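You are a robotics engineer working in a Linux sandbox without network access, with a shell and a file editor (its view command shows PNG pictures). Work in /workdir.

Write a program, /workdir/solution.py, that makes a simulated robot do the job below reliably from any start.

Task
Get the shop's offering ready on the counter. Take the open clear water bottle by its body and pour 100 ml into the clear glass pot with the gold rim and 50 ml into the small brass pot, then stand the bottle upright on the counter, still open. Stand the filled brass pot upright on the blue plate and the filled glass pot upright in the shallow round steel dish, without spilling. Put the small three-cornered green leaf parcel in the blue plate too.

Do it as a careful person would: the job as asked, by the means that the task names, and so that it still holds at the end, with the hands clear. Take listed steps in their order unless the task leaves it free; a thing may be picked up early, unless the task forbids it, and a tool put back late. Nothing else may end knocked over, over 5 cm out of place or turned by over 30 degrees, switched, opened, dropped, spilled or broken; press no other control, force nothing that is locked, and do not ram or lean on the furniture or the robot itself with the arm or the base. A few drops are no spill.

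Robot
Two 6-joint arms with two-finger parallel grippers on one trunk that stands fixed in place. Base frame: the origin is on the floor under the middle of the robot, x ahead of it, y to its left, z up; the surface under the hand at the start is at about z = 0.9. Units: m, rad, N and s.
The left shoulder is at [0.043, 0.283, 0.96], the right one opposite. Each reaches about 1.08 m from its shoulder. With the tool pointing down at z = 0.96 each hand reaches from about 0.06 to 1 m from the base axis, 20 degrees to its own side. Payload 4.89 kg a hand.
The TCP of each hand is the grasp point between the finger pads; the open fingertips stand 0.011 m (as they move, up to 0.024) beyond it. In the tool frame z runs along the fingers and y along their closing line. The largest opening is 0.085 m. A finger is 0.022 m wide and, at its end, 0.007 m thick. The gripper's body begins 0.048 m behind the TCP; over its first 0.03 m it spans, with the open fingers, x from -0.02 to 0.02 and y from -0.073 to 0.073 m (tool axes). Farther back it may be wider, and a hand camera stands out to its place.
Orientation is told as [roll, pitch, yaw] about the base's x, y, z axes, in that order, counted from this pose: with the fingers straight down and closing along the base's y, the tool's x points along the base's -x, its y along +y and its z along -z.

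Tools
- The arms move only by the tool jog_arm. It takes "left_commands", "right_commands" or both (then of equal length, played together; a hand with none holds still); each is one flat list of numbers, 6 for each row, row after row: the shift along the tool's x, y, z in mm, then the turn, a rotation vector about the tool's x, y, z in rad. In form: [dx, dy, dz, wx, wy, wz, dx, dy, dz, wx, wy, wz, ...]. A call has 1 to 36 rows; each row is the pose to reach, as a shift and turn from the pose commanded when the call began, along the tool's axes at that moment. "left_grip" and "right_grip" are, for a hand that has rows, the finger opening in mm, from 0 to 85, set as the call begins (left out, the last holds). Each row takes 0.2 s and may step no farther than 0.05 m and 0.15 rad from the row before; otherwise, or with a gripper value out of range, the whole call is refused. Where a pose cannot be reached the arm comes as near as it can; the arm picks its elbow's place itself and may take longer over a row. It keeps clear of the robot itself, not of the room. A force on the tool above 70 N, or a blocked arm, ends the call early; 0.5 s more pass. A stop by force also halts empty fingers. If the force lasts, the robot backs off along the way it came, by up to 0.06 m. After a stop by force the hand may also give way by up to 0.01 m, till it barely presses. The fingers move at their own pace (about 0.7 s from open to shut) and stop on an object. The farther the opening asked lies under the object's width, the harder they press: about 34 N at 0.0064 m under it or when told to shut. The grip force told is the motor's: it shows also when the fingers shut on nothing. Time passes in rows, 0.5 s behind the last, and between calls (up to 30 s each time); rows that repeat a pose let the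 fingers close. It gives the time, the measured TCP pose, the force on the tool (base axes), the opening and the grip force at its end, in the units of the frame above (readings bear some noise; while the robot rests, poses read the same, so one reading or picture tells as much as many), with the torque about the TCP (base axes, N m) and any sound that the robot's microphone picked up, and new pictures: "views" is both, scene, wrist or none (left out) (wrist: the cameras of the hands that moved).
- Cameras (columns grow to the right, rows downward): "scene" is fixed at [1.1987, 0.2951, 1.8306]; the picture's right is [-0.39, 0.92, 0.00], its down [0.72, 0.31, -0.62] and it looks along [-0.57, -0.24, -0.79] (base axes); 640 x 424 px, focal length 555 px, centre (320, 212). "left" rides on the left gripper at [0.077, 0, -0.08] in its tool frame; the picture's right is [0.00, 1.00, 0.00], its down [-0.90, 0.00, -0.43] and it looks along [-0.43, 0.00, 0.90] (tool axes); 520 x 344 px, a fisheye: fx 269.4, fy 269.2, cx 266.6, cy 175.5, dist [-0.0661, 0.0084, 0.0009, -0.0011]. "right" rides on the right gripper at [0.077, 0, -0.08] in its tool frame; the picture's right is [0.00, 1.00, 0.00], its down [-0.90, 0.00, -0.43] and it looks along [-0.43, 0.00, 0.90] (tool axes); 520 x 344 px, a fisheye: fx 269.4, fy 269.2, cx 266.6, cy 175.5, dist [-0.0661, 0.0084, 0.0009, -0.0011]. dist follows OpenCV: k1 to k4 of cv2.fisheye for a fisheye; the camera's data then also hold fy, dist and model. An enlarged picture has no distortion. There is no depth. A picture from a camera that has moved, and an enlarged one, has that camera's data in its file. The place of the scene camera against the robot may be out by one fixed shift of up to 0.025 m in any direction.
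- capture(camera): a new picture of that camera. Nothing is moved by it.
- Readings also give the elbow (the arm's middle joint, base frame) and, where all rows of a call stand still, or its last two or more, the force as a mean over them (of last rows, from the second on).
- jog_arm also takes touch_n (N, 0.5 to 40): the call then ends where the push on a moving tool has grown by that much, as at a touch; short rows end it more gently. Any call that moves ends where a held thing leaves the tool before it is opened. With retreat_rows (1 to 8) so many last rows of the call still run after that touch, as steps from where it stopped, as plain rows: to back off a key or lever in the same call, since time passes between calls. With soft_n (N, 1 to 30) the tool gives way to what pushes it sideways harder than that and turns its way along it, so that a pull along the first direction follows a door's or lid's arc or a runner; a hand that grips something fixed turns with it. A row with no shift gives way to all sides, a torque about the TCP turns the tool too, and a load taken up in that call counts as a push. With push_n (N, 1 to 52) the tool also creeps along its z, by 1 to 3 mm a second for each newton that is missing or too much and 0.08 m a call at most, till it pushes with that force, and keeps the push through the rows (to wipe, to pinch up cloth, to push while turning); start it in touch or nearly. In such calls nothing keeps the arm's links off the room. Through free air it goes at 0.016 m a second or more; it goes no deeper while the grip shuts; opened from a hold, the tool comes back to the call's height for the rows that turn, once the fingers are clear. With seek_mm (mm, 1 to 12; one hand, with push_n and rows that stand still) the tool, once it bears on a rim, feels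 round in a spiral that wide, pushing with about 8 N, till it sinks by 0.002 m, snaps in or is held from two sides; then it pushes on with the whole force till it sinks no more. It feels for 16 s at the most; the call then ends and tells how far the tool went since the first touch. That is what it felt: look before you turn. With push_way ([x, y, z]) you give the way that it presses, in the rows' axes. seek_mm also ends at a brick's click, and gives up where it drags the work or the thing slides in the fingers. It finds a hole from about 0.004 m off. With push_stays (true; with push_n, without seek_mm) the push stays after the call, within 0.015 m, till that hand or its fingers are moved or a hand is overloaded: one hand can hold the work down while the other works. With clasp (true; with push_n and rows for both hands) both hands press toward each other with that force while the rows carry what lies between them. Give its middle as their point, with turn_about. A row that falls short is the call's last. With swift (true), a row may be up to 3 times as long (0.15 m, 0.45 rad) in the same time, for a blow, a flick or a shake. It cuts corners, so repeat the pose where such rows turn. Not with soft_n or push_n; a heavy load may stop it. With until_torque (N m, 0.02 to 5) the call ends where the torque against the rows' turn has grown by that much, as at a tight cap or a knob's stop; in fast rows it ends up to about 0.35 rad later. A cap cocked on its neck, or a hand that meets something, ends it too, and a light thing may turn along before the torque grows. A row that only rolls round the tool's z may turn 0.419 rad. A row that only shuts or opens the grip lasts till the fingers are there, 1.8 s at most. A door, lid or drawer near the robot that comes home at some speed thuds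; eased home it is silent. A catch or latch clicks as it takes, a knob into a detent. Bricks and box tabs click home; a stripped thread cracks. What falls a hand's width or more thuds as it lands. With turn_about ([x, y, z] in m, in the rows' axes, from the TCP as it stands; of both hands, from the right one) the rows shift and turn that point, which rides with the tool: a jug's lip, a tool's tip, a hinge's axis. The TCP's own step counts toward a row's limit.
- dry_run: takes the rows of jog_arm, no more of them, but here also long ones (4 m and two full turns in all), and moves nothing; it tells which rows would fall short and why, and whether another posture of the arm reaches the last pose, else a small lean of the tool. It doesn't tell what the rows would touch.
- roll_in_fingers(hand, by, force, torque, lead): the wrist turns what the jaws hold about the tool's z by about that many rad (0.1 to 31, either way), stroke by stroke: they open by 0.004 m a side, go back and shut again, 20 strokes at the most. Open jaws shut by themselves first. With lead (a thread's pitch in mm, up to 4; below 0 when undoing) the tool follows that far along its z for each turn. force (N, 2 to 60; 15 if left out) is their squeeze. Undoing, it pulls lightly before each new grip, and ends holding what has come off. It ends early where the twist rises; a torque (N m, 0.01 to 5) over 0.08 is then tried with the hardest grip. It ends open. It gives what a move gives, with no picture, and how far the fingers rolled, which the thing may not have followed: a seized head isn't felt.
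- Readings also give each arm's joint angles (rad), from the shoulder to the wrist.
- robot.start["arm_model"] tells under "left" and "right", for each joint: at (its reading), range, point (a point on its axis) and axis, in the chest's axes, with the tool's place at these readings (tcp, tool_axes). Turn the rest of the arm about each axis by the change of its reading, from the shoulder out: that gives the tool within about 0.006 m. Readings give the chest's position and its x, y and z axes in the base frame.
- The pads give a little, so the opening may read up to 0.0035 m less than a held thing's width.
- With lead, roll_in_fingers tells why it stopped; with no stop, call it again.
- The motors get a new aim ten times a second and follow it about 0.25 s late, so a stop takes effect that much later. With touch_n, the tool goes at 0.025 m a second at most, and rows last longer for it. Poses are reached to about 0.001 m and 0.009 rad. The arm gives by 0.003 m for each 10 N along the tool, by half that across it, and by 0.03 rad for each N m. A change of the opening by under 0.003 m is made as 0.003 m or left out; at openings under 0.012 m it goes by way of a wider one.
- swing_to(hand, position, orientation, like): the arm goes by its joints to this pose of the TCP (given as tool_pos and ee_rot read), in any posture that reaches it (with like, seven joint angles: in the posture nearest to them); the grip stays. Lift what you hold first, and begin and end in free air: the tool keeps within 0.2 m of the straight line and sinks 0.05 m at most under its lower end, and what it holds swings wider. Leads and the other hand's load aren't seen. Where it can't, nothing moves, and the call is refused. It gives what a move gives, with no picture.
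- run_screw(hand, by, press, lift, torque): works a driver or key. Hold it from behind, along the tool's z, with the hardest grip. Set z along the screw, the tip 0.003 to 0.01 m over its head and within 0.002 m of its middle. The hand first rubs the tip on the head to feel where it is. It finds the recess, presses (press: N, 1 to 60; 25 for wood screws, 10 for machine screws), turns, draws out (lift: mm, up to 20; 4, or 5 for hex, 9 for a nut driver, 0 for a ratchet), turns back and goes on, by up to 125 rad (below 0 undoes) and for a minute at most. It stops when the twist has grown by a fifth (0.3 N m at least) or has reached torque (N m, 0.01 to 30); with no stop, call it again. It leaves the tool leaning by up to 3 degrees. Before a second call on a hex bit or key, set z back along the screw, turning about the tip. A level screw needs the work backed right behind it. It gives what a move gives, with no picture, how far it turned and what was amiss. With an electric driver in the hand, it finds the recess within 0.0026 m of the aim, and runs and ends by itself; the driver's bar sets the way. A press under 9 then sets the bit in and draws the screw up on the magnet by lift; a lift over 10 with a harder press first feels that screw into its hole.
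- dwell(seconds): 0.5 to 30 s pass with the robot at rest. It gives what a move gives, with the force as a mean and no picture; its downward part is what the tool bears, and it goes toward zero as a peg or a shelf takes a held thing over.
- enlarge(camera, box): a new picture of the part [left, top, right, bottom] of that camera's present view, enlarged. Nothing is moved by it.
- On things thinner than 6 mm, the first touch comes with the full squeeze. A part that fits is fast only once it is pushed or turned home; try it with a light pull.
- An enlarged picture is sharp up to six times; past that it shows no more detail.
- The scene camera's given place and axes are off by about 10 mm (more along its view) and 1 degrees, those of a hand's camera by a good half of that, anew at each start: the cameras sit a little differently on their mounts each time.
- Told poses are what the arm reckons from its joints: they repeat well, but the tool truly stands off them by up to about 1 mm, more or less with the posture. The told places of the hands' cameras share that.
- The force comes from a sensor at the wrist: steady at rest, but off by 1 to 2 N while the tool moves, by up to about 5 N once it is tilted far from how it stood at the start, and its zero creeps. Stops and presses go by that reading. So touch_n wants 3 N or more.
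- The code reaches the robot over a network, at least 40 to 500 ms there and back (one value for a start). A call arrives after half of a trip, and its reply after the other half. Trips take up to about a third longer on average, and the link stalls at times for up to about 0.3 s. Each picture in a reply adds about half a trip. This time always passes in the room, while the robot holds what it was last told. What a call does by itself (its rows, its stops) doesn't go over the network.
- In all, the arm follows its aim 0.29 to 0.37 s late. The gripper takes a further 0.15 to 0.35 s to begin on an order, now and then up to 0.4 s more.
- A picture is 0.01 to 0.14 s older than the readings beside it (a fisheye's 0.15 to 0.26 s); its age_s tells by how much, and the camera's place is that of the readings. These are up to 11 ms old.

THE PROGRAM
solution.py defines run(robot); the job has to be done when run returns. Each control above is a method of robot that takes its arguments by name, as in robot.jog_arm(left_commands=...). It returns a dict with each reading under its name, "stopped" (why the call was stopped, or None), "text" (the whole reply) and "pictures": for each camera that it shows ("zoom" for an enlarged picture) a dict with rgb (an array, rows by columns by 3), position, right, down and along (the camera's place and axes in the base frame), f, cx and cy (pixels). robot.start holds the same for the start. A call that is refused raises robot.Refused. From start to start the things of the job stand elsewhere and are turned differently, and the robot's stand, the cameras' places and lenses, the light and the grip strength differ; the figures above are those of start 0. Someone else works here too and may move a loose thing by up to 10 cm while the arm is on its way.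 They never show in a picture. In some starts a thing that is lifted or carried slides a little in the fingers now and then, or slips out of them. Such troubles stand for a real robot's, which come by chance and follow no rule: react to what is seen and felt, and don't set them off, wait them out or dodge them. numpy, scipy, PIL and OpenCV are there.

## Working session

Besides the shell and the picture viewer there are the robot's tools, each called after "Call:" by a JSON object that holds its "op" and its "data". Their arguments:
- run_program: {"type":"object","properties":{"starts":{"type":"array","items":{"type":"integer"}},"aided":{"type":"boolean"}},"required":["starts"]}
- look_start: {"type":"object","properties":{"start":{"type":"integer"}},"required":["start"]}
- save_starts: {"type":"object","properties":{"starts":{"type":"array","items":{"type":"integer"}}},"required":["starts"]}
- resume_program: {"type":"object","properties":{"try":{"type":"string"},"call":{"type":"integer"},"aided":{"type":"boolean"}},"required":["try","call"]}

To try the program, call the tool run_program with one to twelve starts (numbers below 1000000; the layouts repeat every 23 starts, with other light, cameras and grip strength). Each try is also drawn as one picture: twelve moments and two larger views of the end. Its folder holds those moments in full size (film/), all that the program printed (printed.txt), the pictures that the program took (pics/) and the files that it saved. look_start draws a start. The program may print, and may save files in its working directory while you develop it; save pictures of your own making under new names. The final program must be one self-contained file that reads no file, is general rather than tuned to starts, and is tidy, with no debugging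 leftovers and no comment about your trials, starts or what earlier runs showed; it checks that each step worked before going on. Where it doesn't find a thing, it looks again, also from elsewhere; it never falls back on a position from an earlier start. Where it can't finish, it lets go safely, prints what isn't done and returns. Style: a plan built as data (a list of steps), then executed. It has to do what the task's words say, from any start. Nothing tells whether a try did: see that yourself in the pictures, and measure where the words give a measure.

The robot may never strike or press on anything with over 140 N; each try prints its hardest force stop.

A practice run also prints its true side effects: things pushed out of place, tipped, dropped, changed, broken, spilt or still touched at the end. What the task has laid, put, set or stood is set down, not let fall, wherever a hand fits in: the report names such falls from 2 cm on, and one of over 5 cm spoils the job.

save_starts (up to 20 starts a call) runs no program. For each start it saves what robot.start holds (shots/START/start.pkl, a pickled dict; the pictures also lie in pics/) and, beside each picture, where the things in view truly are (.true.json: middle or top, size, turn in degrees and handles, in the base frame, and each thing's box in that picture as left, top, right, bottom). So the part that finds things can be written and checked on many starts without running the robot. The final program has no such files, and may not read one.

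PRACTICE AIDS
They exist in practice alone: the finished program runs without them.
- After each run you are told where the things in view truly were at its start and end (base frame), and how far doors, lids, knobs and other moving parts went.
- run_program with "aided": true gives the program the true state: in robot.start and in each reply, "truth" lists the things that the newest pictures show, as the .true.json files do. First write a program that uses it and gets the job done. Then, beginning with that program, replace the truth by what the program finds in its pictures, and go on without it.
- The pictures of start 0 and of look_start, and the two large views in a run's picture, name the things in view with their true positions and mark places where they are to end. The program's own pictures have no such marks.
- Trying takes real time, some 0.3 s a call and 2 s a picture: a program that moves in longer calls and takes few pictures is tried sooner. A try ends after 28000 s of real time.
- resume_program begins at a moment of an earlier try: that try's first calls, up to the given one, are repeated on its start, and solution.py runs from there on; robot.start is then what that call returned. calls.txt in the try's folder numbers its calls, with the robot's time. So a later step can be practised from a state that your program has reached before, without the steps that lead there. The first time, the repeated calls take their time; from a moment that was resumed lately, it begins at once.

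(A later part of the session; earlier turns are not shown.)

```bash
cd /workdir; cat src/a_head.py src/b_things.py src/d_arms.py
```

```text
"""Get the shop's offering ready: pour two measures of water and arrange the pots and the parcel.

The things are found by fitting their outlines in enlarged pictures, which also calibrates the
cameras. Arm poses are chosen with a sphere model of the robot. The water is poured in doses that
follow from the bottle's tilt, and each dose is measured by the water level in the bottle.
"""
from collections import namedtuple
from copy import copy
from dataclasses import dataclass, field, replace
from functools import cached_property
from itertools import product

import cv2
import numpy as np
from scipy.ndimage import gaussian_filter, gaussian_filter1d, maximum_filter
from scipy.optimize import brentq, least_squares
from scipy.spatial.transform import Rotation

# ---------------------------------------------------------------------------------------------
# Geometry
# ---------------------------------------------------------------------------------------------

X, Y, UP = np.eye(3)
TOOL_DOWN = np.diag([-1.0, 1.0, -1.0])
COUNTER_Z = 0.9


def turn(vector):
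    """Rotation matrix of a rotation vector."""
    return cv2.Rodrigues(np.asarray(vector, float))[0]


def turn_vector(matrix):
    return Rotation.from_matrix(matrix).as_rotvec()


def heading(angle):
    """Level unit vector(s) at an azimuth."""
    return np.stack([np.cos(angle), np.sin(angle), np.zeros_like(angle)], -1)


def azimuth(vector):
    return float(np.arctan2(vector[1], vector[0]))


def wrapped(angle):
    return (angle + np.pi) % (2 * np.pi) - np.pi


def length(vectors):
    return np.linalg.norm(vectors, axis=-1)


def unit(vectors):
    return vectors / np.maximum(length(vectors), 1e-12)[..., None]


def ramp(values, zero, one):
    """0 at `zero`, 1 at `one`, clipped outside."""
    return np.clip((values - zero) / (one - zero), 0.0, 1.0)


def eased(count):
    """Shares of a way, in `count` steps that start and end gently."""
    shares = np.arange(1, count + 1) / count
    return shares ** 2 * (3 - 2 * shares)


def circle(radius, height, count=48):
    return radius * heading(np.arange(count) * 2 * np.pi / count) + height * UP


class Pose(namedtuple("Pose", "p R")):
    """A position and an orientation; `a @ b` chains poses."""

    def __matmul__(self, other):
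        return Pose(self.p + self.R @ other.p, self.R @ other.R)

    def inverse(self):
        return Pose(-self.R.T @ self.p, self.R.T)

    def apply(self, points):
        return np.asarray(points) @ self.R.T + self.p

    def shifted(self, shift):
        return Pose(self.p + shift, self.R)

    def at_height(self, z):
        return self.shifted((z - self.p[2]) * UP)

    def gap(self, other):
        """Distance and angle to another pose."""
        cosine = (np.trace(self.R.T @ other.R) - 1) / 2
        return length(other.p - self.p), np.arccos(np.clip(cosine, -1, 1))

    def toward(self, other, shares):
        spin = turn_vector(self.R.T @ other.R)
        return [Pose(self.p + s * (other.p - self.p), self.R @ turn(s * spin)) for s in shares]


def standing(position, yaw=0.0):
    return Pose(np.array(position, float), turn(yaw * UP))


def tool_axes(bearing, dip=np.pi / 2):
    """The tool points along `bearing`, `dip` below level, with its camera underneath."""
    return turn(bearing * UP) @ turn((dip - np.pi / 2) * Y) @ TOOL_DOWN


# ---------------------------------------------------------------------------------------------
# The things
# ---------------------------------------------------------------------------------------------


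def lathe(*profile):
    return np.concatenate([circle(radius, height) for radius, height in profile])


@dataclass
class Kind:
    """Size and looks of a thing. Its frame has the origin under its middle, z up."""
    radius: float               # of the upright cylinder that holds it
    height: float
    mark: tuple                 # radius and height of the level circle by which it is known
    tint: tuple = None          # hue, hue tolerance (degrees) and least saturation
    band: float = 0.0           # half the thickness, if the mark is a thin ring
    hull: np.ndarray = None     # points that span the outline of a solid thing
    creases: tuple = None       # radii and heights of the circular edges of a thing without a tint
    range_error: float = 0.02   # relative error of the distance told by its apparent size
    least_quality: float = 0.6  # share of the outline that has to be seen
    round: bool = True

    @property
    def middle(self):
        return self.mark[1] * UP


PARCEL = np.array([[-0.0556, 0.0191, 0.0], [0.0367, 0.0191, 0.0], [0.0, -0.0219, 0.0],
                   [-0.0562, 0.0219, 0.0175], [0.0365, 0.0219, 0.0143], [-0.0002, -0.0101, 0.0195]])
KINDS = {
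    "bottle": Kind(0.034, 0.283, (0.0141, 0.267), (232, 16, 0.35), band=0.0017, range_error=0.01),
    "glass pot": Kind(0.043, 0.069, (0.0309, 0.0665), (42, 12, 0.4), band=0.003, range_error=0.005),
    "brass pot": Kind(0.029, 0.060, (0.0289, 0.0588), (36, 16, 0.45), least_quality=0.5, hull=lathe(
        (0.0166, 0.0), (0.0253, 0.0116), (0.0283, 0.0226), (0.0289, 0.0588))),
    "plate": Kind(0.110, 0.027, (0.1101, 0.0255), (206, 16, 0.3), hull=lathe((0.1101, 0.0255)),
                  range_error=0.003, least_quality=0.45),
    "dish": Kind(0.063, 0.023, (0.0605, 0.0215), range_error=1.0, least_quality=0.52, creases=(
        (0.05, 0.0025), (0.0582, 0.022), (0.0605, 0.0215), (0.0625, 0.0205))),
    "parcel": Kind(0.055, 0.020, (0.02, 0.012), (106, 33, 0.2), hull=PARCEL, range_error=1.0,
                   round=False),
    "cap": Kind(0.016, 0.016, (0.016, 0.016), (232, 16, 0.45),
                hull=lathe((0.016, 0.0), (0.016, 0.016))),
}

# How a thing is held: the height of the TCP above its foot, the opening before, the widths between
# which it is in the fingers, and the gap under it on its way, which is small so that a thing that
# slips comes to no harm.
Grip = namedtuple("Grip", "height opening widths carry")
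GRIPS = {
    "bottle": Grip(0.110, 0.085, (0.059, 0.071), 0.014),
    "glass pot": Grip(0.070, 0.085, (0.057, 0.071), 0.010),
    "brass pot": Grip(0.043, 0.078, (0.051, 0.064), 0.010),
    "parcel": Grip(0.025, 0.060, (0.010, 0.050), 0.019),
}
FLOOR_Z = COUNTER_Z + 0.004     # inside the plate and the dish
MEASURES = {"glass pot": 100.0, "brass pot": 50.0}      # ml
VESSELS = {"brass pot": "plate", "glass pot": "dish", "parcel": "plate"}


# ---------------------------------------------------------------------------------------------
# Arms
# ---------------------------------------------------------------------------------------------

SIDES = {"left": 1, "right": -1}
RIGHT_BASE = np.array([0.06, -0.42, 0.96])      # the left arm is the right one's mirror image
UPPER_ARM, FOREARM, WRIST_SIDE, WRIST_LINK, TOOL_LENGTH = 0.425, 0.392, 0.134, 0.1, 0.242
JOINT_LOW = np.array([-2.0, -1.2, 0.35, -1.0, 0.25, -2.9])
JOINT_HIGH = np.array([2.0, 1.8, 2.7, 4.6, 2.55, 2.9])
MAST = np.array([-0.04, 0.0])
OPEN = 0.085
ROW_SECONDS = 0.2
MOST_ROWS = 35
PAD_SPHERES, ARM_SPHERES = 4, 25                # the first so many spheres of an arm's model
BOTTLE_SPHERES = np.array([                     # heights and radii
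    (0.028, 0.037), (0.06, 0.035), (0.095, 0.035), (0.13, 0.035), (0.165, 0.035),
    (0.195, 0.034), (0.225, 0.027), (0.25, 0.018), (0.272, 0.016)])


class Trouble(Exception):
    """Something did not go as planned; the step that met it is tried again."""


class Slip(Trouble):
    """A load has left the fingers, which is no reason to plan differently."""


def arm_model(side, poses, opening=OPEN):
    """Joint angles (n, 6) and covering spheres (n, m, 4) for n tool poses; NaN if out of reach."""
    mirror = np.array([1.0, -SIDES[side], 1.0])
    p = np.array([pose.p for pose in poses]) * mirror
    R = np.array([pose.R for pose in poses]) * mirror[:, None] * mirror
    tool_x, tool_z = R[:, :, 0], R[:, :, 2]

    def dot(a, b):
        return np.sum(a * b, -1)

    wrist = p - TOOL_LENGTH * tool_z - RIGHT_BASE
    with np.errstate(invalid="ignore", divide="ignore"):
        pan = np.arctan2(wrist[:, 1], wrist[:, 0]) - np.arcsin(WRIST_SIDE / length(wrist[:, :2]))
        out = heading(pan)
        aside = np.cross(UP, out)
        pitch = np.arctan2(-dot(tool_z, out), -tool_z[:, 2])
        link = np.cos(pitch)[:, None] * out - np.sin(pitch)[:, None] * UP
        forearm_end = wrist - WRIST_LINK * link - WRIST_SIDE * aside
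        bend = np.arccos((dot(forearm_end, forearm_end) - UPPER_ARM ** 2 - FOREARM ** 2)
                         / (2 * UPPER_ARM * FOREARM))
    lift = (np.arctan2(dot(forearm_end, out), forearm_end[:, 2])
            - np.arctan2(FOREARM * np.sin(bend), UPPER_ARM + FOREARM * np.cos(bend)))
    # A tool that points backward has to get there by way of the wrist's tightest fold.
    fold = np.arccos(np.clip(dot(tool_z, aside), -1, 1))
    fold = np.where((pitch > 0) & (fold > np.pi / 2), np.arccos(-length(tool_z[:, :2]).clip(0, 1)),
                    fold)
    joints = np.stack([pan, lift, bend, lift + bend - pitch, fold,
                       np.arctan2(dot(tool_x, np.cross(link, tool_z)), -dot(tool_x, link))], -1)
    elbow = UPPER_ARM * (np.sin(lift)[:, None] * out + np.cos(lift)[:, None] * UP)
    links = [(wrist - share * WRIST_LINK * link, 0.052) for share in (0, 0.5, 1)]
    links += [(forearm_end + 0.06 * aside, 0.05)]
    links += [(forearm_end + share * (elbow - forearm_end), 0.055) for share in np.arange(6) / 5]
    links += [(share * elbow + WRIST_SIDE * aside, 0.062) for share in (0.4, 0.7, 1)]
    gripper = gripper_spheres(opening)
    centres = np.concatenate([p[:, None] + gripper[:, :3] @ R.transpose(0, 2, 1),
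                              np.stack([centre for centre, _ in links], 1) + RIGHT_BASE], 1)
    radii = np.r_[gripper[:, 3], [radius for _, radius in links]]
    return joints, with_radii(centres * mirror, radii)


def gripper_spheres(opening):
    """Spheres over the gripper and its camera, in the tool frame, from the finger pads back."""
    half = opening / 2
    fingers = [(0, side * y, z, radius) for y, z, radius in (
        (half + 0.003, 0.008, 0.011), (half + 0.005, -0.012, 0.012),
        (half + 0.012, -0.04, 0.02), (0.045, -0.07, 0.025)) for side in (1, -1)]
    return np.array(fingers + [(0.077, 0, -0.09, 0.028), (0, 0, -0.095, 0.04),
                               (0, 0, -0.14, 0.042), (0, 0, -0.19, 0.045)])


def with_radii(centres, radii):
    return np.concatenate([centres, np.broadcast_to(radii, centres.shape[:-1])[..., None]], -1)


def thing_spheres(name, pose):
    kind = KINDS[name]
    if name == "bottle":
        centres, radii = BOTTLE_SPHERES[:, :1] * UP, BOTTLE_SPHERES[:, 1]
    elif name == "parcel":
        corners = kind.hull[:3]
        centres, radii = 0.01 * UP + 0.85 * np.r_[corners, -corners / 2, [[0, 0, 0]]], 0.01
    else:
        centres, radii = [kind.height / 2 * UP], 1.05 * kind.radius
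    return with_radii(pose.apply(centres), radii)


def outside(*gaps):
    """Distance to a box or cylinder from the signed gaps to its faces."""
    gaps = np.stack(np.broadcast_arrays(*gaps))
    return np.linalg.norm(np.maximum(gaps, 0), axis=0) + np.minimum(gaps.max(0), 0)


def sphere_gaps(spheres, others):
    """Least gap from each of n sets of spheres to the other spheres."""
    others = others.reshape(-1, 4)
    gaps = length(spheres[:, :, None, :3] - others[:, :3]) - spheres[:, :, None, 3] - others[:, 3]
    return gaps.min((1, 2))


class Link:
    """The robot's controls, with the newest readings."""

    def __init__(self, robot):
        self.robot, self.readings = robot, robot.start

    def call(self, control, **arguments):
        try:
            reply = getattr(self.robot, control)(**arguments)
        except self.robot.Refused as refusal:
            raise Trouble(f"{control} was refused: {refusal}") from refusal
        self.readings = {**self.readings, **reply}
        return reply


class Hand:
    """One arm with its gripper, and what it holds."""

    def __init__(self, link, side):
        self.link, self.side = link, side
        self.held = None            # name of the thing held
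        self.hold = None            # its pose in the tool frame
        self.origin = None          # where it was taken from
        # Rows count from the axes that were last commanded; the readings scatter round these.
        self.commanded = self.pose.R

    def reading(self, name):
        return np.array(self.link.readings[f"{self.side}_{name}"], float)

    @property
    def pose(self):
        axes = Rotation.from_euler("xyz", self.reading("ee_rot")).as_matrix() @ TOOL_DOWN
        return Pose(self.reading("tool_pos"), axes)

    @property
    def load(self):
        """The pose of the thing held."""
        return self.pose @ self.hold

    @property
    def tilt(self):
        """How far the thing held leans."""
        return float(np.arccos(np.clip(self.load.R[2, 2], -1, 1)))

    @property
    def opening(self):
        return float(self.reading("grip_width"))

    def rows(self, poses):
        back = Pose(self.pose.p, self.commanded).inverse()
        steps = [back @ pose for pose in poses]
        flat = np.ravel([np.r_[1000 * step.p, turn_vector(step.R)] for step in steps])
        return {f"{self.side}_commands": flat.tolist()}

    def play(self, poses, **options):
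        """Go through rows of poses; returns why the call was stopped, or None."""
        stopped = self.link.call("jog_arm", **self.rows(poses), **options)["stopped"]
        astray = stopped or self.pose.gap(poses[-1])[1] > 0.02
        self.commanded = poses[-1].toward(self.pose, [1.0 if astray else 0.2])[0].R
        if stopped and "left the tool" in stopped:
            self.link.call("dwell", seconds=1.0)
            raise Slip(f"the {self.held} has slipped out of the fingers")
        return stopped

    def can_follow(self, poses):
        return "every row is in reach" in self.link.call("dry_run", **self.rows(poses))["text"]

    def follow(self, poses):
        """Go through rows of poses and check that the last one was reached."""
        stopped = self.play(poses)
        if stopped:
            raise Trouble(stopped)
        distance, angle = self.pose.gap(poses[-1])
        if distance > 0.008 or angle > 0.05:
            raise Trouble(f"the {self.side} hand fell short of its pose")

    def legs(self, start, goal):
        """A straight way as lists of rows that ease in and out, and more slowly with a load."""
        distance, angle = start.gap(goal)
        joints, _ = arm_model(self.side, start.toward(goal, np.linspace(0, 1, 21)))
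        sweep = 20 * np.abs(np.nan_to_num(wrapped(np.diff(joints, axis=0)))).max()
        way = max(distance, angle / 3, min(sweep / 8, angle))
        speed, acceleration = (0.16, 0.5) if self.held else (0.22, 1.0)
        seconds = max(1.5 * way / speed, np.sqrt(6 * way / acceleration))
        count = int(np.ceil(seconds / ROW_SECONDS))
        if count > MOST_ROWS:
            middle = start.toward(goal, [0.5])[0]
            return self.legs(start, middle) + self.legs(middle, goal)
        return [start.toward(goal, eased(count))] if way > 0.0005 else []

    def move(self, *corners):
        """Go straight from pose to pose, in as few calls as may be."""
        calls = []
        for start, goal in zip((self.pose, *corners), corners):
            for leg in self.legs(start, goal):
                if calls and len(calls[-1]) + len(leg) <= MOST_ROWS:
                    calls[-1] += leg
                else:
                    calls.append(leg)
        for poses in calls:
            self.follow(poses + poses[-1:])

    def lower(self, depth, free=0.0):
        """Go down by `depth` at the most, gently after the `free` part; tells of a touch."""
        free = max(free, 0.0)
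        depths = np.r_[np.arange(free, 0, -0.005)[::-1], np.arange(depth, free, -0.002)[::-1]]
        poses = [self.pose.shifted(-down * UP) for down in depths]
        return self.play(poses, touch_n=3.5) is not None

    def grip(self, opening):
        self.link.call("jog_arm", **{f"{self.side}_commands": [0.0] * 24,
                                     f"{self.side}_grip": 1000 * min(opening, OPEN)})

    def grips(self, name):
        least, most = GRIPS[name].widths
        return least < self.opening < most

    def model(self, poses, opening=None, load=None):
        """Joints and spheres of the arm at tool poses, with a load: (name, pose in the tool)."""
        joints, spheres = arm_model(self.side, poses, opening or self.opening)
        name, hold = load or (self.held, self.hold)
        if name:
            carried = [thing_spheres(name, pose @ hold) for pose in poses]
            spheres = np.concatenate([spheres, carried], 1)
        return joints, spheres

    def spheres(self, poses=None, loaded=True):
        spheres = self.model(poses or [self.pose])[1][:, :None if loaded else ARM_SPHERES]
        return spheres[np.isfinite(spheres).all(-1)]
```

```bash
cd /workdir; cat src/g_planner.py src/e_water.py
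```

```text
# ---------------------------------------------------------------------------------------------
# Planning
# ---------------------------------------------------------------------------------------------

BOTTLE_DIP = np.radians(22)
BOTTLE_HOLD = Pose(GRIPS["bottle"].height * UP - 0.004 * X, tool_axes(0.0, BOTTLE_DIP)).inverse()
BOTTLE_APPROACH = 0.085
HOVER = 0.055
BEARINGS = np.arange(24) * np.pi / 12
LIFTS = (0.0, 0.03, 0.07, 0.12, 0.2, 0.3, 0.4)
# Corners of a way: at which share of it, and how far aside. A load has more, so as to stay low.
DETOURS = [(0.5, swing) for swing in (0.0, 0.1, -0.1, 0.2, -0.2)]
LOW_DETOURS = list(product((0.0, 0.25, 0.5, 0.75, 1.0), (0.04, 0.08, 0.13, -0.04, -0.08, -0.13)))
NO_WAY = 1e3            # what costs more than this cannot be done
NO_LOAD = (None, None)


def rest_pose(side):
    return Pose(np.array([0.40, 0.42 * SIDES[side], 1.30]), TOOL_DOWN)


def top_hold(name, yaw):
    """The pose of a thing in a hand that took it from above, turned by `yaw` against it."""
    return Pose(GRIPS[name].height * UP, tool_axes(yaw)).inverse()


def sampled(poses):
    """Poses along the straight ways from one pose to the next."""
    samples = [poses[0]]
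    for start, goal in zip(poses, poses[1:]):
        distance, angle = start.gap(goal)
        count = int(max(distance / 0.02, angle / 0.1)) + 1
        samples += start.toward(goal, np.arange(1, count + 1) / count)
    return samples


def segment_gap(point, start, end):
    share = np.clip((point - start) @ (end - start) / (length(end - start) ** 2 + 1e-9), 0, 1)
    return length(start + share * (end - start) - point)


class Stance(namedtuple("Stance", "bearing roll rise")):
    """A way to pour: where to, with which turn of the bottle in itself, and how much higher."""

    def bottle(self, rim, tilt):
        """The bottle's pose at a tilt. It stays low while its lip comes over the rim."""
        axes = turn(self.bearing * UP) @ turn(tilt * Y)
        leaning = min(tilt / 1.1, 1)
        over_foot = GRIPS["bottle"].carry + MOUTH_Z * np.cos(tilt) + 0.021 * np.sin(tilt)
        over_finger = (0.013 + (MOUTH_Z - GRIPS["bottle"].height - 0.018) * np.cos(tilt)
                       + (0.074 * abs(np.sin(self.roll)) - LIP[0]) * np.sin(tilt))
        drop = max(0.017, COUNTER_Z + max(over_foot, over_finger) - rim[2]) + self.rise * leaning
        short = 0.06 * np.sqrt(min(drop, 0.045)) + 0.12 * (1 - np.sin(np.pi / 2 * leaning))
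        lip = rim - short * heading(self.bearing) + drop * UP
        return Pose(lip - axes @ LIP, axes @ turn(self.roll * UP))


class Planner:
    """Chooses poses and ways that keep the arms and their loads clear of everything."""

    def __init__(self, hands, eyes):
        self.hands, self.eyes, self.places = hands, eyes, eyes.places
        self.near_edge = WORK_AREA[0]   # before this, the counter may end
        self.far_edge = WORK_AREA[1]    # beyond this, the counter may bear unknown things
        self.outline = None             # of what is surely the counter
        self.whim = 0.0                 # added at random to the costs, to get other plans
        self.random = np.random.default_rng(2)

    def other(self, hand):
        return next(other for other in self.hands.values() if other is not hand)

    def room(self, hand, poses, opening=None, load=None, ignore=(), avoid=None):
        """At each pose, the least gap to anything (below 0 if out of reach), and the strain."""
        joints, spheres = hand.model(poses, opening, load)
        margins = np.minimum(joints - JOINT_LOW, JOINT_HIGH - joints)
        x, y, z, radii = np.moveaxis(spheres, -1, 0)
        gaps = [np.hypot(x - MAST[0], y - MAST[1]) - 0.07 - radii,
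                2 * (z - radii - COUNTER_Z)[:, PAD_SPHERES:ARM_SPHERES] + 0.005]
        for name, place in self.places.items():
            if name not in ignore:
                kind = KINDS[name]
                gaps.append(outside(np.hypot(x - place.p[0], y - place.p[1]) - kind.radius,
                                    z - place.p[2] - kind.height) - radii)
        if avoid is not None:
            gaps.append(sphere_gaps(spheres, avoid)[:, None] - 0.02)
        gap = np.min([part.min(1) for part in gaps], 0)
        unknown = (outside(self.far_edge - x, z - COUNTER_Z - 0.11) - radii).min(1)
        strain = 2 * ramp(unknown, 0.02, -0.04) + np.sum(ramp(margins, 0.3, 0.0) ** 2, 1)
        if spheres.shape[1] > ARM_SPHERES:
            strain += ramp(x[:, 0], self.near_edge, self.near_edge - 0.1)
        excess = np.nan_to_num(-margins.min(1), nan=10.0)
        return np.where(excess < 0, gap, np.fmin(gap, -0.1 * excess)), np.nan_to_num(strain)

    def costs(self, hand, options, **situation):
        """The cost of each option, which is a list of poses; all lists are equally long."""
        gap, strain = self.room(hand, [pose for poses in options for pose in poses], **situation)
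        gap, strain = gap.reshape(len(options), -1).min(1), strain.reshape(len(options), -1).max(1)
        return (3 * ramp(gap, 0.035, 0.0) ** 2 + strain + 2 * NO_WAY * (gap < 0.002)
                + self.whim * self.random.random(len(options)))

    def route(self, hand, goal, ignore=()):
        """The corners of the best way to a pose, or None."""
        start = hand.pose
        situation = dict(ignore=ignore, avoid=self.other(hand).spheres())
        needed = np.clip(self.room(hand, [start, goal], **situation)[0].min() - 0.002, -0.04, 0.006)
        aside = unit(np.cross(UP, goal.p - start.p))
        turns = start.toward(goal, [0.5, 0.0, 1.0])
        if start.gap(goal)[1] > 1.5:
            turns.append(standing(np.zeros(3), np.pi) @ turns[0])
        shapes = [*product(LIFTS, DETOURS), *product([0.0], LOW_DETOURS if hand.held else [])]
        lift_cost, gap_cost = (30.0, 1.5) if hand.held else (1.0, 3.0)
        ways = []
        for (lift, (share, swing)), (rank, turned) in product(shapes, enumerate(turns)):
            z = (max if hand.held else min)(start.p[2], goal.p[2]) + lift
            detour = Pose(start.p + share * (goal.p - start.p) + swing * aside, turned.R)
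            corners = [start, detour, goal] if swing or rank else [start, goal]
            ways.append((lift_cost * lift + 2 * abs(swing) + 0.05 * rank + 0.1 * abs(share - 0.5),
                         [corner.at_height(max(z, corner.p[2])) for corner in corners] + [goal]))
        best, least, refusals = None, NO_WAY, 0
        for cost, corners in sorted(ways, key=lambda way: way[0]):
            if cost >= least or refusals > 8:
                break
            gap, strain = self.room(hand, sampled([start] + corners), **situation)
            cost += (gap_cost * ramp(gap.min(), 0.035, 0.0) ** 2 + strain.max()
                     + np.sum(ramp(gap, 0.0, -0.01)))
            if cost < least and gap.min() >= needed:
                if hand.can_follow(corners):
                    best, least = corners, cost
                else:
                    refusals += 1
        return best

    def lookout(self, hand, sights, avoid, best_dip, flank):
        """Poses, best first, from which a hand's camera sees each target past its spheres.

        The view should not be square to `flank`: shifts along it could not be told from heights.
        """
        points = np.concatenate([target.points for target, _ in sights])
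        centre = (points.min(0) + points.max(0)) / 2
        scene = unit(self.eyes.view("scene").pose.p - centre)
        poses, costs = [], []
        for bearing, dip, distance in product(BEARINGS, (0.4, 0.6, 0.9, 1.2), (0.36, 0.48, 0.6)):
            ray = np.cos(dip) * heading(bearing) - np.sin(dip) * UP
            axes = tool_axes(bearing, dip + 0.25)
            pose = Pose(centre - distance * ray - axes @ self.eyes.rides[hand.side].p, axes)
            poses.append(pose)
            costs.append(2 * distance + 1.5 * abs(dip - best_dip) + abs(ray @ scene)
                         + 0.5 * length(pose.p - hand.pose.p) + 4 * ramp(pose.p[2], 1.12, 1.0)
                         + 2 * ramp(abs(heading(bearing) @ flank), 0.5, 0.1))
        costs = costs + self.costs(hand, [[pose] for pose in poses], avoid=avoid)
        for i in np.flatnonzero(costs < NO_WAY):
            view, own = self.eyes.view(hand.side, poses[i]), hand.spheres([poses[i]])
            costs[i] += sum(8 * (1 - target.share(view, np.r_[spheres, own]))
                            for target, spheres in sights)
        return [poses[i] for i in np.argsort(costs)[:4] if costs[i] < NO_WAY]

    def bottle_grasp(self, hand):
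        """Cost and bearing of the best way to take the bottle."""
        grasps = [standing(self.places["bottle"].p, bearing) @ BOTTLE_HOLD.inverse()
                  for bearing in BEARINGS]
        options = [[grasp.shifted(-share * BOTTLE_APPROACH * heading(bearing))
                    for share in (0, 0.5, 1)] for grasp, bearing in zip(grasps, BEARINGS)]
        costs = self.costs(hand, options, opening=OPEN, ignore=["bottle"])
        costs += self.awkward(hand, grasps)
        return costs.min(), BEARINGS[costs.argmin()]

    def awkward(self, hand, poses):
        """A small cost for pointing the tool elsewhere than away from the shoulder."""
        shoulder = RIGHT_BASE * [1, -SIDES[hand.side], 1]
        angles = [azimuth(pose.R @ [-1, 0, 1]) - azimuth(pose.p - shoulder) for pose in poses]
        return 0.3 * wrapped(np.array(angles)) ** 2 + length([pose.p - shoulder for pose in poses])

    def stance(self, hand, hold, pot, volume, amount):
        """Cost and stance of the best way to pour.

        Best is the bottle lying on one finger, where its weight cannot turn it between the pads.
        """
        rim, grip = self.places[pot].apply(KINDS[pot].height * UP), hold.inverse()
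        first, last = brim_tilt(volume), brim_tilt(volume - amount - 90)
        rolls = np.radians([90, -90, 82, -82, 70, -70])
        stances = [Stance(*values) for values in product(BEARINGS, rolls, (0.0, 0.008, 0.018))]
        options = [[stance.bottle(rim, tilt) @ grip for tilt in (0, 0.5, 1.0, first - 0.08, last)]
                   for stance in stances]
        costs = self.costs(hand, options, opening=np.mean(GRIPS["bottle"].widths),
                           load=("bottle", hold), ignore=["bottle", pot])
        costs += [15 * np.cos(stance.roll) + 80 * stance.rise for stance in stances]
        costs += self.awkward(hand, [poses[0] for poses in options])
        if hand.held:
            costs += [0.2 * hand.pose.gap(poses[0])[1] for poses in options]
        return costs.min(), stances[costs.argmin()]

    def mark_counter(self):
        """Take the part of the counter that the things span for free of other things."""
        feet = np.concatenate([place.apply(circle(KINDS[name].radius / 2, 0, 12))
                               for name, place in self.places.items() if name != "parcel"])
        self.outline = cv2.convexHull(feet[:, :2].astype(np.float32))
        self.near_edge = min(place.p[0] for place in self.places.values())
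        self.far_edge = max(place.p[0] for place in self.places.values()) + 0.04

    def bottle_spot(self, hand):
        """Cost and pose of the best place to stand the bottle, out of the way of later steps."""
        ways, arms = [], []
        for name, vessel in VESSELS.items():
            carrier, hold = self.carrier(name)[1]
            ways.append((self.places[name].p, self.places[vessel].p))
            arms.append(carrier.spheres([self.places[name] @ hold.inverse()], loaded=False))
        spots = [spot for spot in level_grid(WORK_AREA, COUNTER_Z)[::12, ::12].reshape(-1, 3)
                 if cv2.pointPolygonTest(self.outline, tuple(spot[:2]), True) > 0.02]
        spots.append(hand.origin.p)
        yaw = azimuth(hand.load.R @ X)
        poses = [standing(spot, yaw + change) for spot in spots for change in (0, 0.5, -0.5, 1, -1)]
        grasps = [pose @ hand.hold.inverse() for pose in poses]
        costs = self.costs(hand, [[grasp] for grasp in grasps], opening=OPEN)
        costs += self.costs(hand, [[grasp.shifted(-BOTTLE_APPROACH * pose.R @ X)] for grasp, pose
                                   in zip(grasps, poses)], opening=OPEN, load=NO_LOAD)
        costs += [sum(8 * ramp(segment_gap(pose.p, *way), 0.24, 0.08) ** 2 for way in ways)
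                  + 2 * length(grasp.p - hand.pose.p) for grasp, pose in zip(grasps, poses)]
        bottles = np.array([thing_spheres("bottle", pose) for pose in poses])
        costs += 8 * ramp(sphere_gaps(bottles, np.concatenate(arms)), 0.07, 0.0) ** 2
        costs += self.awkward(hand, grasps)
        return costs.min(), poses[costs.argmin()]

    def seats(self, name, vessel):
        """The poses that a thing may take in the plate or the dish, each with a cost."""
        centre = self.places[vessel].at_height(FLOOR_Z).p
        if vessel == "dish":
            offsets = [np.zeros(3)]
        elif name == "parcel":
            offsets = [off * heading(way) for off in (0.03, 0.04, 0.05) for way in BEARINGS]
        else:
            offsets = 0.036 * heading(BEARINGS[::2])
        seats = [standing(centre + offset, yaw) for offset in offsets for yaw in BEARINGS]
        if name != "parcel":
            return seats, np.zeros(len(seats))
        spans = [length(seat.apply(KINDS[name].hull[:3]) - centre).max() for seat in seats]
        return seats, 3 * ramp(np.array(spans), 0.06, 0.1)

    def seat(self, hand, name, hold, ignore=()):
        """Cost and pose of the best place for a thing that is held from above."""
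        seats, costs = self.seats(name, VESSELS[name])
        tools = [seat @ hold.inverse() for seat in seats]
        costs += self.costs(hand, [[tool, tool.shifted(HOVER * UP)] for tool in tools],
                            opening=GRIPS[name].opening, load=(name, hold),
                            ignore=[name, VESSELS[name], *ignore])
        costs += self.awkward(hand, tools)
        parcel = hand.load if hand.held == "parcel" else self.places["parcel"]
        costs += [(8 if name == "parcel" else -8) * length(seat.p - parcel.p) for seat in seats]
        return costs.min(), seats[costs.argmin()]

    def gate(self, hand, vessel, axes):
        """The free place nearest to a vessel, about on the load's way; None if it is there."""
        centre, start = self.places[vessel].p, hand.origin.at_height(COUNTER_Z).p
        least = KINDS[vessel].radius + KINDS[hand.held].radius + 0.012
        options = product(np.arange(least, length(start - centre) - 0.03, 0.01),
                          np.arange(-3, 4) * 0.2)
        for distance, angle in sorted(options, key=lambda pair: pair[0] + 0.08 * abs(pair[1])):
            gate = Pose(centre + distance * heading(azimuth(start - centre) + angle), axes)
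            if angle and not self.near_edge < gate.p[0] < self.far_edge - 0.04:
                continue
            tool = gate @ hand.hold.inverse()
            if self.room(hand, [tool], opening=GRIPS[hand.held].opening)[0][0] > 0.005:
                return gate
        return None

    def top_grasp(self, hand, name, ignore=()):
        """Cost and hold of the best way to take a thing from above."""
        holds = [top_hold(name, yaw) for yaw in ((0, np.pi) if name == "parcel" else BEARINGS)]
        grasps = [self.places[name] @ hold.inverse() for hold in holds]
        beneath = [vessel for vessel in ("plate", "dish") if self.lies_in(name, vessel)]
        costs = self.costs(hand, [[grasp, grasp.shifted(HOVER * UP)] for grasp in grasps],
                           opening=GRIPS[name].opening, load=NO_LOAD,
                           ignore=[name, *beneath, *ignore])
        costs += self.awkward(hand, grasps)
        return costs.min(), holds[costs.argmin()]

    def carrier(self, name, ignore=()):
        """Cost, and hand and hold, of the best way to bring a thing to its vessel."""
        options = []
        for hand in self.hands.values():
            cost, hold = self.top_grasp(hand, name, ignore)
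            options.append((cost + self.seat(hand, name, hold, ignore)[0], (hand, hold)))
        return min(options, key=lambda option: option[0])

    def straddles(self, hand):
        """Whether a hand is down at a thing, which may stand between its fingers."""
        return hand.pose.p[2] < COUNTER_Z + 0.14 and any(
            length((place.p - hand.pose.p)[:2]) < KINDS[name].radius + 0.04
            for name, place in self.places.items())

    def lies_in(self, name, vessel, within=None):
        gap = length((self.places[name].p - self.places[vessel].p)[:2])
        return gap < (within or KINDS[vessel].radius)

# ---------------------------------------------------------------------------------------------
# Water
# ---------------------------------------------------------------------------------------------

MOUTH_Z = KINDS["bottle"].height
SLICES = np.arange(0.0025, MOUTH_Z, 0.001)
BORE = np.interp(SLICES, [0.0, 0.2, 0.215, 0.262], [0.0328, 0.0328, 0.0297, 0.0118])
MENISCUS = 0.0007                       # the shoreline shows so far inside the wall
FILLS = np.cumsum(np.pi * BORE ** 2) * 1e3
LIP = np.array([0.0128, 0.0, MOUTH_Z])
SILL = 0.0017                           # water begins to run when it stands so far above the lip
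WEIR_HEAD, WEIR_FLOW = 0.005, 14.0      # ml/s at this head; the flow goes with the head's square
CALM_FLOW = 13.0                        # ml/s
RUN_ON = 0.6                            # seconds for which the stream outlasts its rows
POURING_ROWS = (5, 28)                  # the least and the most for one dose
READY_GAP = 0.06                        # rad short of the tilt at which the water runs
BACK_STEPS = 0.11 * np.array([1, 2, 2.5, 2.5, 2.5])
# Too much cannot be taken back, and long doses err most, so each leaves some for the next one.
MISSING = (0.0, 7.0, 28.0, 50.0, 100.0)
DOSES = (0.0, 7.0, 21.0, 33.0, 72.0)


def upright_volume(level):
    """Millilitres in the upright bottle at a water level."""
    return float(np.interp(level, SLICES + 0.0005, FILLS))


def upright_level(volume):
    return float(np.interp(volume, FILLS, SLICES + 0.0005))


def tilted_volume(tilt, head):
    """Millilitres in the tilted bottle when the water stands `head` above the sill."""
    tilt = np.asarray(tilt)[..., None]
    shore = BORE[-1] + ((SLICES - MOUTH_Z) * np.cos(tilt) - SILL - head) / np.sin(tilt)
    shore = np.clip(shore / BORE, -1, 1)
    return 1e3 * np.sum(BORE ** 2 * (np.arccos(shore) - shore * np.sqrt(1 - shore ** 2)), -1)


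def brim_tilt(volume, head=0.0):
    """The tilt at which the water begins to run, or stands `head` higher."""
    return brentq(lambda tilt: tilted_volume(tilt, head) - volume, 0.5, 2.2)


def dose_tilts(volume, dose):
    """Tilts, row by row, that let a dose out in an even stream and then cut the stream off."""
    count = int(np.clip(np.ceil(dose / CALM_FLOW / ROW_SECONDS), *POURING_ROWS))
    head = WEIR_HEAD * np.sqrt(dose / (count * ROW_SECONDS + RUN_ON) / WEIR_FLOW)
    tilts = [brim_tilt(volume - out, head) for out in np.linspace(0, dose, count + 1)]
    return np.r_[(brim_tilt(volume) - READY_GAP + tilts[0]) / 2, tilts, tilts[-1] - BACK_STEPS]


def match_shore(picture, bottle, levels, reach):
    """The shoreline's middle, up to `reach` off the bottle's axis, and the share seen of it."""
    middles = bottle.apply(levels[:, None] * UP)
    radii = np.interp(levels, SLICES, BORE - MENISCUS)
    shores = middles[:, None] + radii[:, None, None] * circle(1, 0, 72)
    shifts = np.outer(np.arange(-reach, reach, 0.0005),
                      unit(np.cross(UP, bottle.p - picture.pose.p)))
    scores = np.array([picture.edge_share(shores + shift, 1.5) for shift in shifts])
    shift, level = np.unravel_index(gaussian_filter(scores, (3.0, 4.0)).argmax(), scores.shape)
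    return middles[level] + shifts[shift], maximum_filter(scores, 7)[shift, level]
```

```bash
cd /workdir; cat src/f_eyes.py
```

```text
# ---------------------------------------------------------------------------------------------
# Looking
# ---------------------------------------------------------------------------------------------

CAMERAS = ("scene", "left", "right")
MOUNT_ERRORS = np.repeat([[0.014, 0.012], [0.006, 0.007], [0.006, 0.007]], 3, 1)    # m, rad
BEARING_ERROR = 0.0006
SCENE_ERROR = 0.15      # how far off the scene camera may show things before it is calibrated
NUDGE = 0.13            # how far round about a thing is sought that has left its place
GLIMPSE = 0.38          # the quality of fit that is enough for a thing at its known place

# A thing's mark as one camera saw it: `point` is in the camera's frame, `place` in the base frame.
Sighting = namedtuple("Sighting", "camera told point range_error quality place")


class Target(namedtuple("Target", "points steepness")):
    """Points to be seen, by a camera that looks down on them with a sine of `steepness` or more."""

    def share(self, view, spheres):
        """The share of the points that a camera shows past the spheres."""
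        eye = view.pose.p
        spheres = spheres[length(spheres[:, :3] - eye) > spheres[:, 3]]
        rays, centres = self.points - eye, spheres[:, :3] - eye
        along = np.clip(rays @ centres.T / length(rays)[:, None] ** 2, 0, 1)
        clear = np.all(length(along[..., None] * rays[:, None] - centres) > spheres[:, 3], 1)
        steep = -unit(rays.mean(0))[2] > self.steepness
        return steep * np.mean(clear & view.shows(self.points, border=6))


def mark_target(name, place):
    return Target(place.apply(circle(*KINDS[name].mark, 16)), 0.1 if name == "bottle" else 0.4)


def neck_target(bottle):
    """The ring of the held bottle, which tells as much from any side."""
    return Target(mark_target("bottle", bottle).points, -1.0)


def shore_target(bottle, volume):
    return Target(bottle.apply(circle(BORE[0], upright_level(volume), 16)), 0.1)


@dataclass
class Landmark:
    """The mark of a thing for as long as it stays in one place."""
    point: np.ndarray
    sightings: list = field(default_factory=list)


def miss_function(sightings):
    """A function of mounts and points: how far these miss the sightings, in standard errors."""
    cameras = [CAMERAS.index(sighting.camera) for sighting in sightings]
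    eyes = np.array([sighting.told.p for sighting in sightings])
    axes = np.array([sighting.told.R for sighting in sightings])
    seen = np.array([sighting.point for sighting in sightings])
    errors = np.array([sighting.range_error for sighting in sightings]) * length(seen)
    rays = unit(seen)

    def misses(mounts, points):
        turns = Rotation.from_rotvec(mounts[:, 3:]).as_matrix()[cameras]
        local = np.einsum("nij,ni->nj", axes, points - eyes) - mounts[cameras, :3]
        off = np.einsum("nij,ni->nj", turns, local) - seen
        beyond = np.sum(off * rays, -1)
        return np.c_[(off - beyond[:, None] * rays) / BEARING_ERROR, beyond / errors]

    return misses


def slid(hold, angle, slide):
    """The bottle's pose in the tool after it has turned between the pads and slid along itself."""
    return Pose(np.zeros(3), turn(angle * Y)) @ hold @ standing(slide * UP)


class Eyes:
    """Finds the things, keeps their places, and calibrates the cameras by them."""

    def __init__(self, link, hands):
        self.link, self.hands = link, hands
        self.corrections = np.zeros((3, 6))
        self.mounts = {camera: standing(np.zeros(3)) for camera in CAMERAS}
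        pictures = link.readings["pictures"]
        self.first = {camera: Picture(camera, pictures[camera], self.mounts) for camera in CAMERAS}
        self.rides = {side: hands[side].pose.inverse() @ self.first[side].told for side in hands}
        self.cameras = list(hands)  # those that are trusted
        self.tolerance = 0.03       # a thing seen farther than this from its place has moved
        self.landmarks = []
        self.current = {}           # the landmark of each thing that stands where it was seen
        self.places = {}            # the pose of each thing that is not held

    def view(self, camera, tool=None):
        """A camera as it stands now, or at another pose of its hand; the pixels are old."""
        view = copy(self.first[camera])
        if camera in self.hands:
            view.told = (tool or self.hands[camera].pose) @ self.rides[camera]
        return view

    def capture(self, camera):
        reply = self.link.call("capture", camera=camera)
        return Picture(camera, reply["pictures"][camera], self.mounts)

    def enlarge(self, camera, centre, radius):
        view = self.view(camera)
        half = max(radius * view.pixels_per_metre(centre), 36)
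        half *= np.array([1.5 if camera == "scene" else 1.0, 1.0])
        middle = view.project(centre)
        box = np.r_[np.maximum(middle - half, 0), np.minimum(middle + half, view.rgb.shape[1::-1])]
        reply = self.link.call("enlarge", camera=camera, box=[int(side) for side in box])
        return Picture(camera, reply["pictures"]["zoom"], self.mounts)

    def blockers(self, on_bottle=False, but=None):
        """Spheres over what may hide a thing; the bottle does not hide itself."""
        spheres = [hand.spheres(loaded=not on_bottle)
                   for hand in self.hands.values() if hand is not but]
        if "bottle" in self.places and not on_bottle:
            spheres.append(thing_spheres("bottle", self.places["bottle"]))
        return np.concatenate(spheres)

    def cameras_for(self, target, on_bottle=False, least=0.25):
        """The cameras that have a target in view, the best one first."""
        spheres = self.blockers(on_bottle)
        views = {camera: self.view(camera) for camera in self.cameras}
        shares = {camera: target.share(view, spheres) for camera, view in views.items()}
        return sorted((camera for camera in shares if shares[camera] >= least), key=lambda camera:
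                      length(views[camera].pose.p - target.points[0]) / shares[camera] ** 4)

    def sight(self, camera, name, spot):
        """Look closely for a thing at a spot; gives a sighting or None."""
        kind = KINDS[name]
        reach = 0.012 + self.tolerance
        picture = self.enlarge(camera, spot + kind.middle, kind.radius + reach + 0.005)
        fit = detect(picture, name, spot, reach)
        eye, mark = picture.pose.p, fit.pose.apply(kind.middle)
        point = eye + (mark - eye) * (spot[2] + kind.mark[1] - eye[2]) / (mark - eye)[2]
        place = Pose(point - kind.middle, fit.pose.R)
        slack = 2 * self.tolerance + 4 * kind.range_error * length(point - eye)
        if fit.quality < GLIMPSE or length(mark - point) > slack or length(place.p - spot) > 0.06:
            return None
        seen = picture.pose.inverse().apply(mark)
        return Sighting(camera, picture.told, seen, kind.range_error, fit.quality, place)

    def look(self, name, elsewhere=None, most=2):
        """Look for a thing with up to `most` cameras; tells whether it was seen.

        At its known place, a glimpse of a part of it will do.
        """
        spot = self.places[name].p if elsewhere is None else elsewhere
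        plain, glimpsed = [], False
        for camera in self.cameras_for(mark_target(name, standing(spot)), name == "bottle"):
            sighting = self.sight(camera, name, spot) if len(plain) < most else None
            if sighting and sighting.quality >= KINDS[name].least_quality:
                plain.append(sighting)
            elif sighting and elsewhere is None:
                glimpsed |= length(sighting.place.p - spot) < 0.008
        if plain:
            self.record(name, sorted(plain, key=lambda sighting: -sighting.quality))
        return bool(plain) or glimpsed

    def search(self, names, area=None):
        """Seek things in new pictures, in an area or round their places; gives those not found."""
        pictures = [self.capture(camera) for camera in CAMERAS]
        missing = []
        for name in names:
            x, y, z = self.places[name].p if name in self.places else (0, 0, COUNTER_Z)
            within = area or (x - NUDGE, x + NUDGE, y - NUDGE, y + NUDGE)
            places = candidates(pictures, name, within, z, slack=self.tolerance / 3, count=4)
            places = [place for place in places if self.vacant(name, place)]
            if not any(self.look(name, place, most=3) for place in places):
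                missing.append(name)
        return missing

    def vacant(self, name, place):
        """Whether a place is not taken by another thing that could pass for this one."""
        double = {"dish": "plate", "glass pot": "brass pot", "brass pot": "glass pot"}.get(name)
        return double not in self.places or length(self.places[double].p - place) > 0.04

    def record(self, name, sightings):
        landmark = self.current.get(name)
        staying = []
        if landmark:
            misses = miss_function(sightings)(self.corrections, landmark.point)
            staying = [sighting for sighting, miss in zip(sightings, misses)
                       if length(miss[:3]) * BEARING_ERROR < self.tolerance]
        if not staying:
            landmark = self.current[name] = Landmark(sightings[0].place.apply(KINDS[name].middle))
            self.landmarks.append(landmark)
        sightings = staying or sightings
        landmark.sightings += [new for new in sightings if all(
            length(new.told.p - old.told.p) > 0.01 for old in landmark.sightings)]
        self.places[name] = sightings[0].place
        self.calibrate()

    def align_scene(self):
        """Calibrate the scene camera by what the hands' cameras have found; tells if it is done."""
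        if "scene" not in self.cameras and self.places:
            shift = common_shift(self.capture("scene"), self.places, SCENE_ERROR)
            sightings = {name: self.sight("scene", name, place.p + shift)
                         for name, place in self.places.items()}
            plain = [name for name, sighting in sightings.items()
                     if sighting and sighting.quality >= KINDS[name].least_quality]
            if len(plain) >= 4:
                for name in plain:
                    self.current[name].sightings.append(sightings[name])
                self.calibrate(rounds=60)
                self.cameras.append("scene")
        return "scene" in self.cameras

    def calibrate(self, rounds=12):
        """Fit the cameras' mounts and the landmarks' places to all the sightings."""
        owners = [i for i, landmark in enumerate(self.landmarks) for _ in landmark.sightings]
        misses = miss_function([s for landmark in self.landmarks for s in landmark.sightings])
        points = np.array([landmark.point for landmark in self.landmarks])

        def unpack(values):
            return values[:18].reshape(3, 6), np.c_[values[18:].reshape(-1, 2), points[:, 2]]

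        def residuals(values):
            corrections, marks = unpack(values)
            return np.r_[misses(corrections, marks[owners]).ravel(),
                         (corrections / MOUNT_ERRORS).ravel()]

        start = np.r_[self.corrections.ravel(), points[:, :2].ravel()]
        self.corrections, points = unpack(least_squares(
            residuals, start, loss="soft_l1", f_scale=1.5, x_scale=1e-3, max_nfev=rounds).x)
        for camera, correction in zip(CAMERAS, self.corrections):
            self.mounts[camera] = Pose(correction[:3], turn(correction[3:]))
        for landmark, point in zip(self.landmarks, points):
            landmark.point = point
        for name, landmark in self.current.items():
            self.places[name] = Pose(landmark.point - KINDS[name].middle, self.places[name].R)

    def forget(self, name, place=None):
        """A thing has been picked up, or let go at about `place`."""
        self.current.pop(name, None)
        self.places.pop(name, None)
        if place:
            self.places[name] = place

    def sight_ring(self, camera, hand):
        """Find the ring on the neck of the held bottle, which may have turned or slid."""
        tool = hand.pose
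        picture = self.enlarge(camera, hand.load.apply(KINDS["bottle"].middle - 0.01 * UP), 0.065)
        guesses = [tool @ slid(hand.hold, angle, slide) for angle, slide
                   in product(np.arange(-0.27, 0.27, 0.009), np.arange(-0.04, 0.017, 0.002))]
        centre, quality = match_ring(picture, guesses)
        seen = picture.pose.inverse().apply(centre)
        return Sighting(camera, picture.told, seen, 1.0, quality, None) if quality > 0.22 else None

    def check_hold(self, hand):
        """Measure anew how the bottle sits in the fingers; gives the error of its height."""
        tool, ring = hand.pose, KINDS["bottle"].middle
        cameras = self.cameras_for(neck_target(hand.load), on_bottle=True)
        sightings = list(filter(None, (self.sight_ring(camera, hand) for camera in cameras)))
        if not sightings:
            raise Trouble("the neck of the held bottle is not to be seen")
        misses = miss_function(sightings)

        def residuals(values):
            point = (tool @ slid(hand.hold, *values)).apply(ring)
            return np.r_[misses(self.corrections, point).ravel(), values / [0.05, 0.008]]

        fit = least_squares(residuals, np.zeros(2), x_scale=[0.01, 0.001])
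        hand.hold = slid(hand.hold, *fit.x)
        return np.sqrt(np.linalg.inv(fit.jac.T @ fit.jac)[1, 1])

    def sight_shore(self, camera, bottle, levels, reach):
        picture = self.enlarge(camera, bottle.apply(levels.mean() * UP), 0.07)
        centre, quality = match_shore(picture, bottle, levels, reach)
        seen = picture.pose.inverse().apply(centre)
        return Sighting(camera, picture.told, seen, 1.0, quality, None)

    def volume(self, bottle, expected, doubt, play=0.001):
        """Millilitres in the upright bottle by its water level, or None if that is not seen.

        The level is measured from the ring; the body may be off by about `play` along its own x.
        """
        ring = KINDS["bottle"].middle
        levels = np.arange(upright_level(expected - doubt), upright_level(expected + doubt), 0.0002)
        sightings = [self.sight_shore(camera, bottle, levels, 0.005 + 2 * play)
                     for camera in self.cameras_for(shore_target(bottle, expected), on_bottle=True)]

        def residuals(middle, misses):
            return np.r_[misses(self.corrections, bottle.apply(middle)).ravel(),
                         middle[:2] / [play, BEARING_ERROR]]

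        # A plain shoreline counts by itself, a faint one only if another camera sees the same.
        for least_quality, least_count in ((0.3, 2), (0.44, 1)):
            seen = [sighting for sighting in sightings if sighting.quality > least_quality]
            if len(seen) >= least_count:
                fit = least_squares(residuals, levels.mean() * UP, args=[miss_function(seen)])
                if length(fit.fun) < 8:
                    return upright_volume(ring[2] - length(ring - fit.x))
        return None
```

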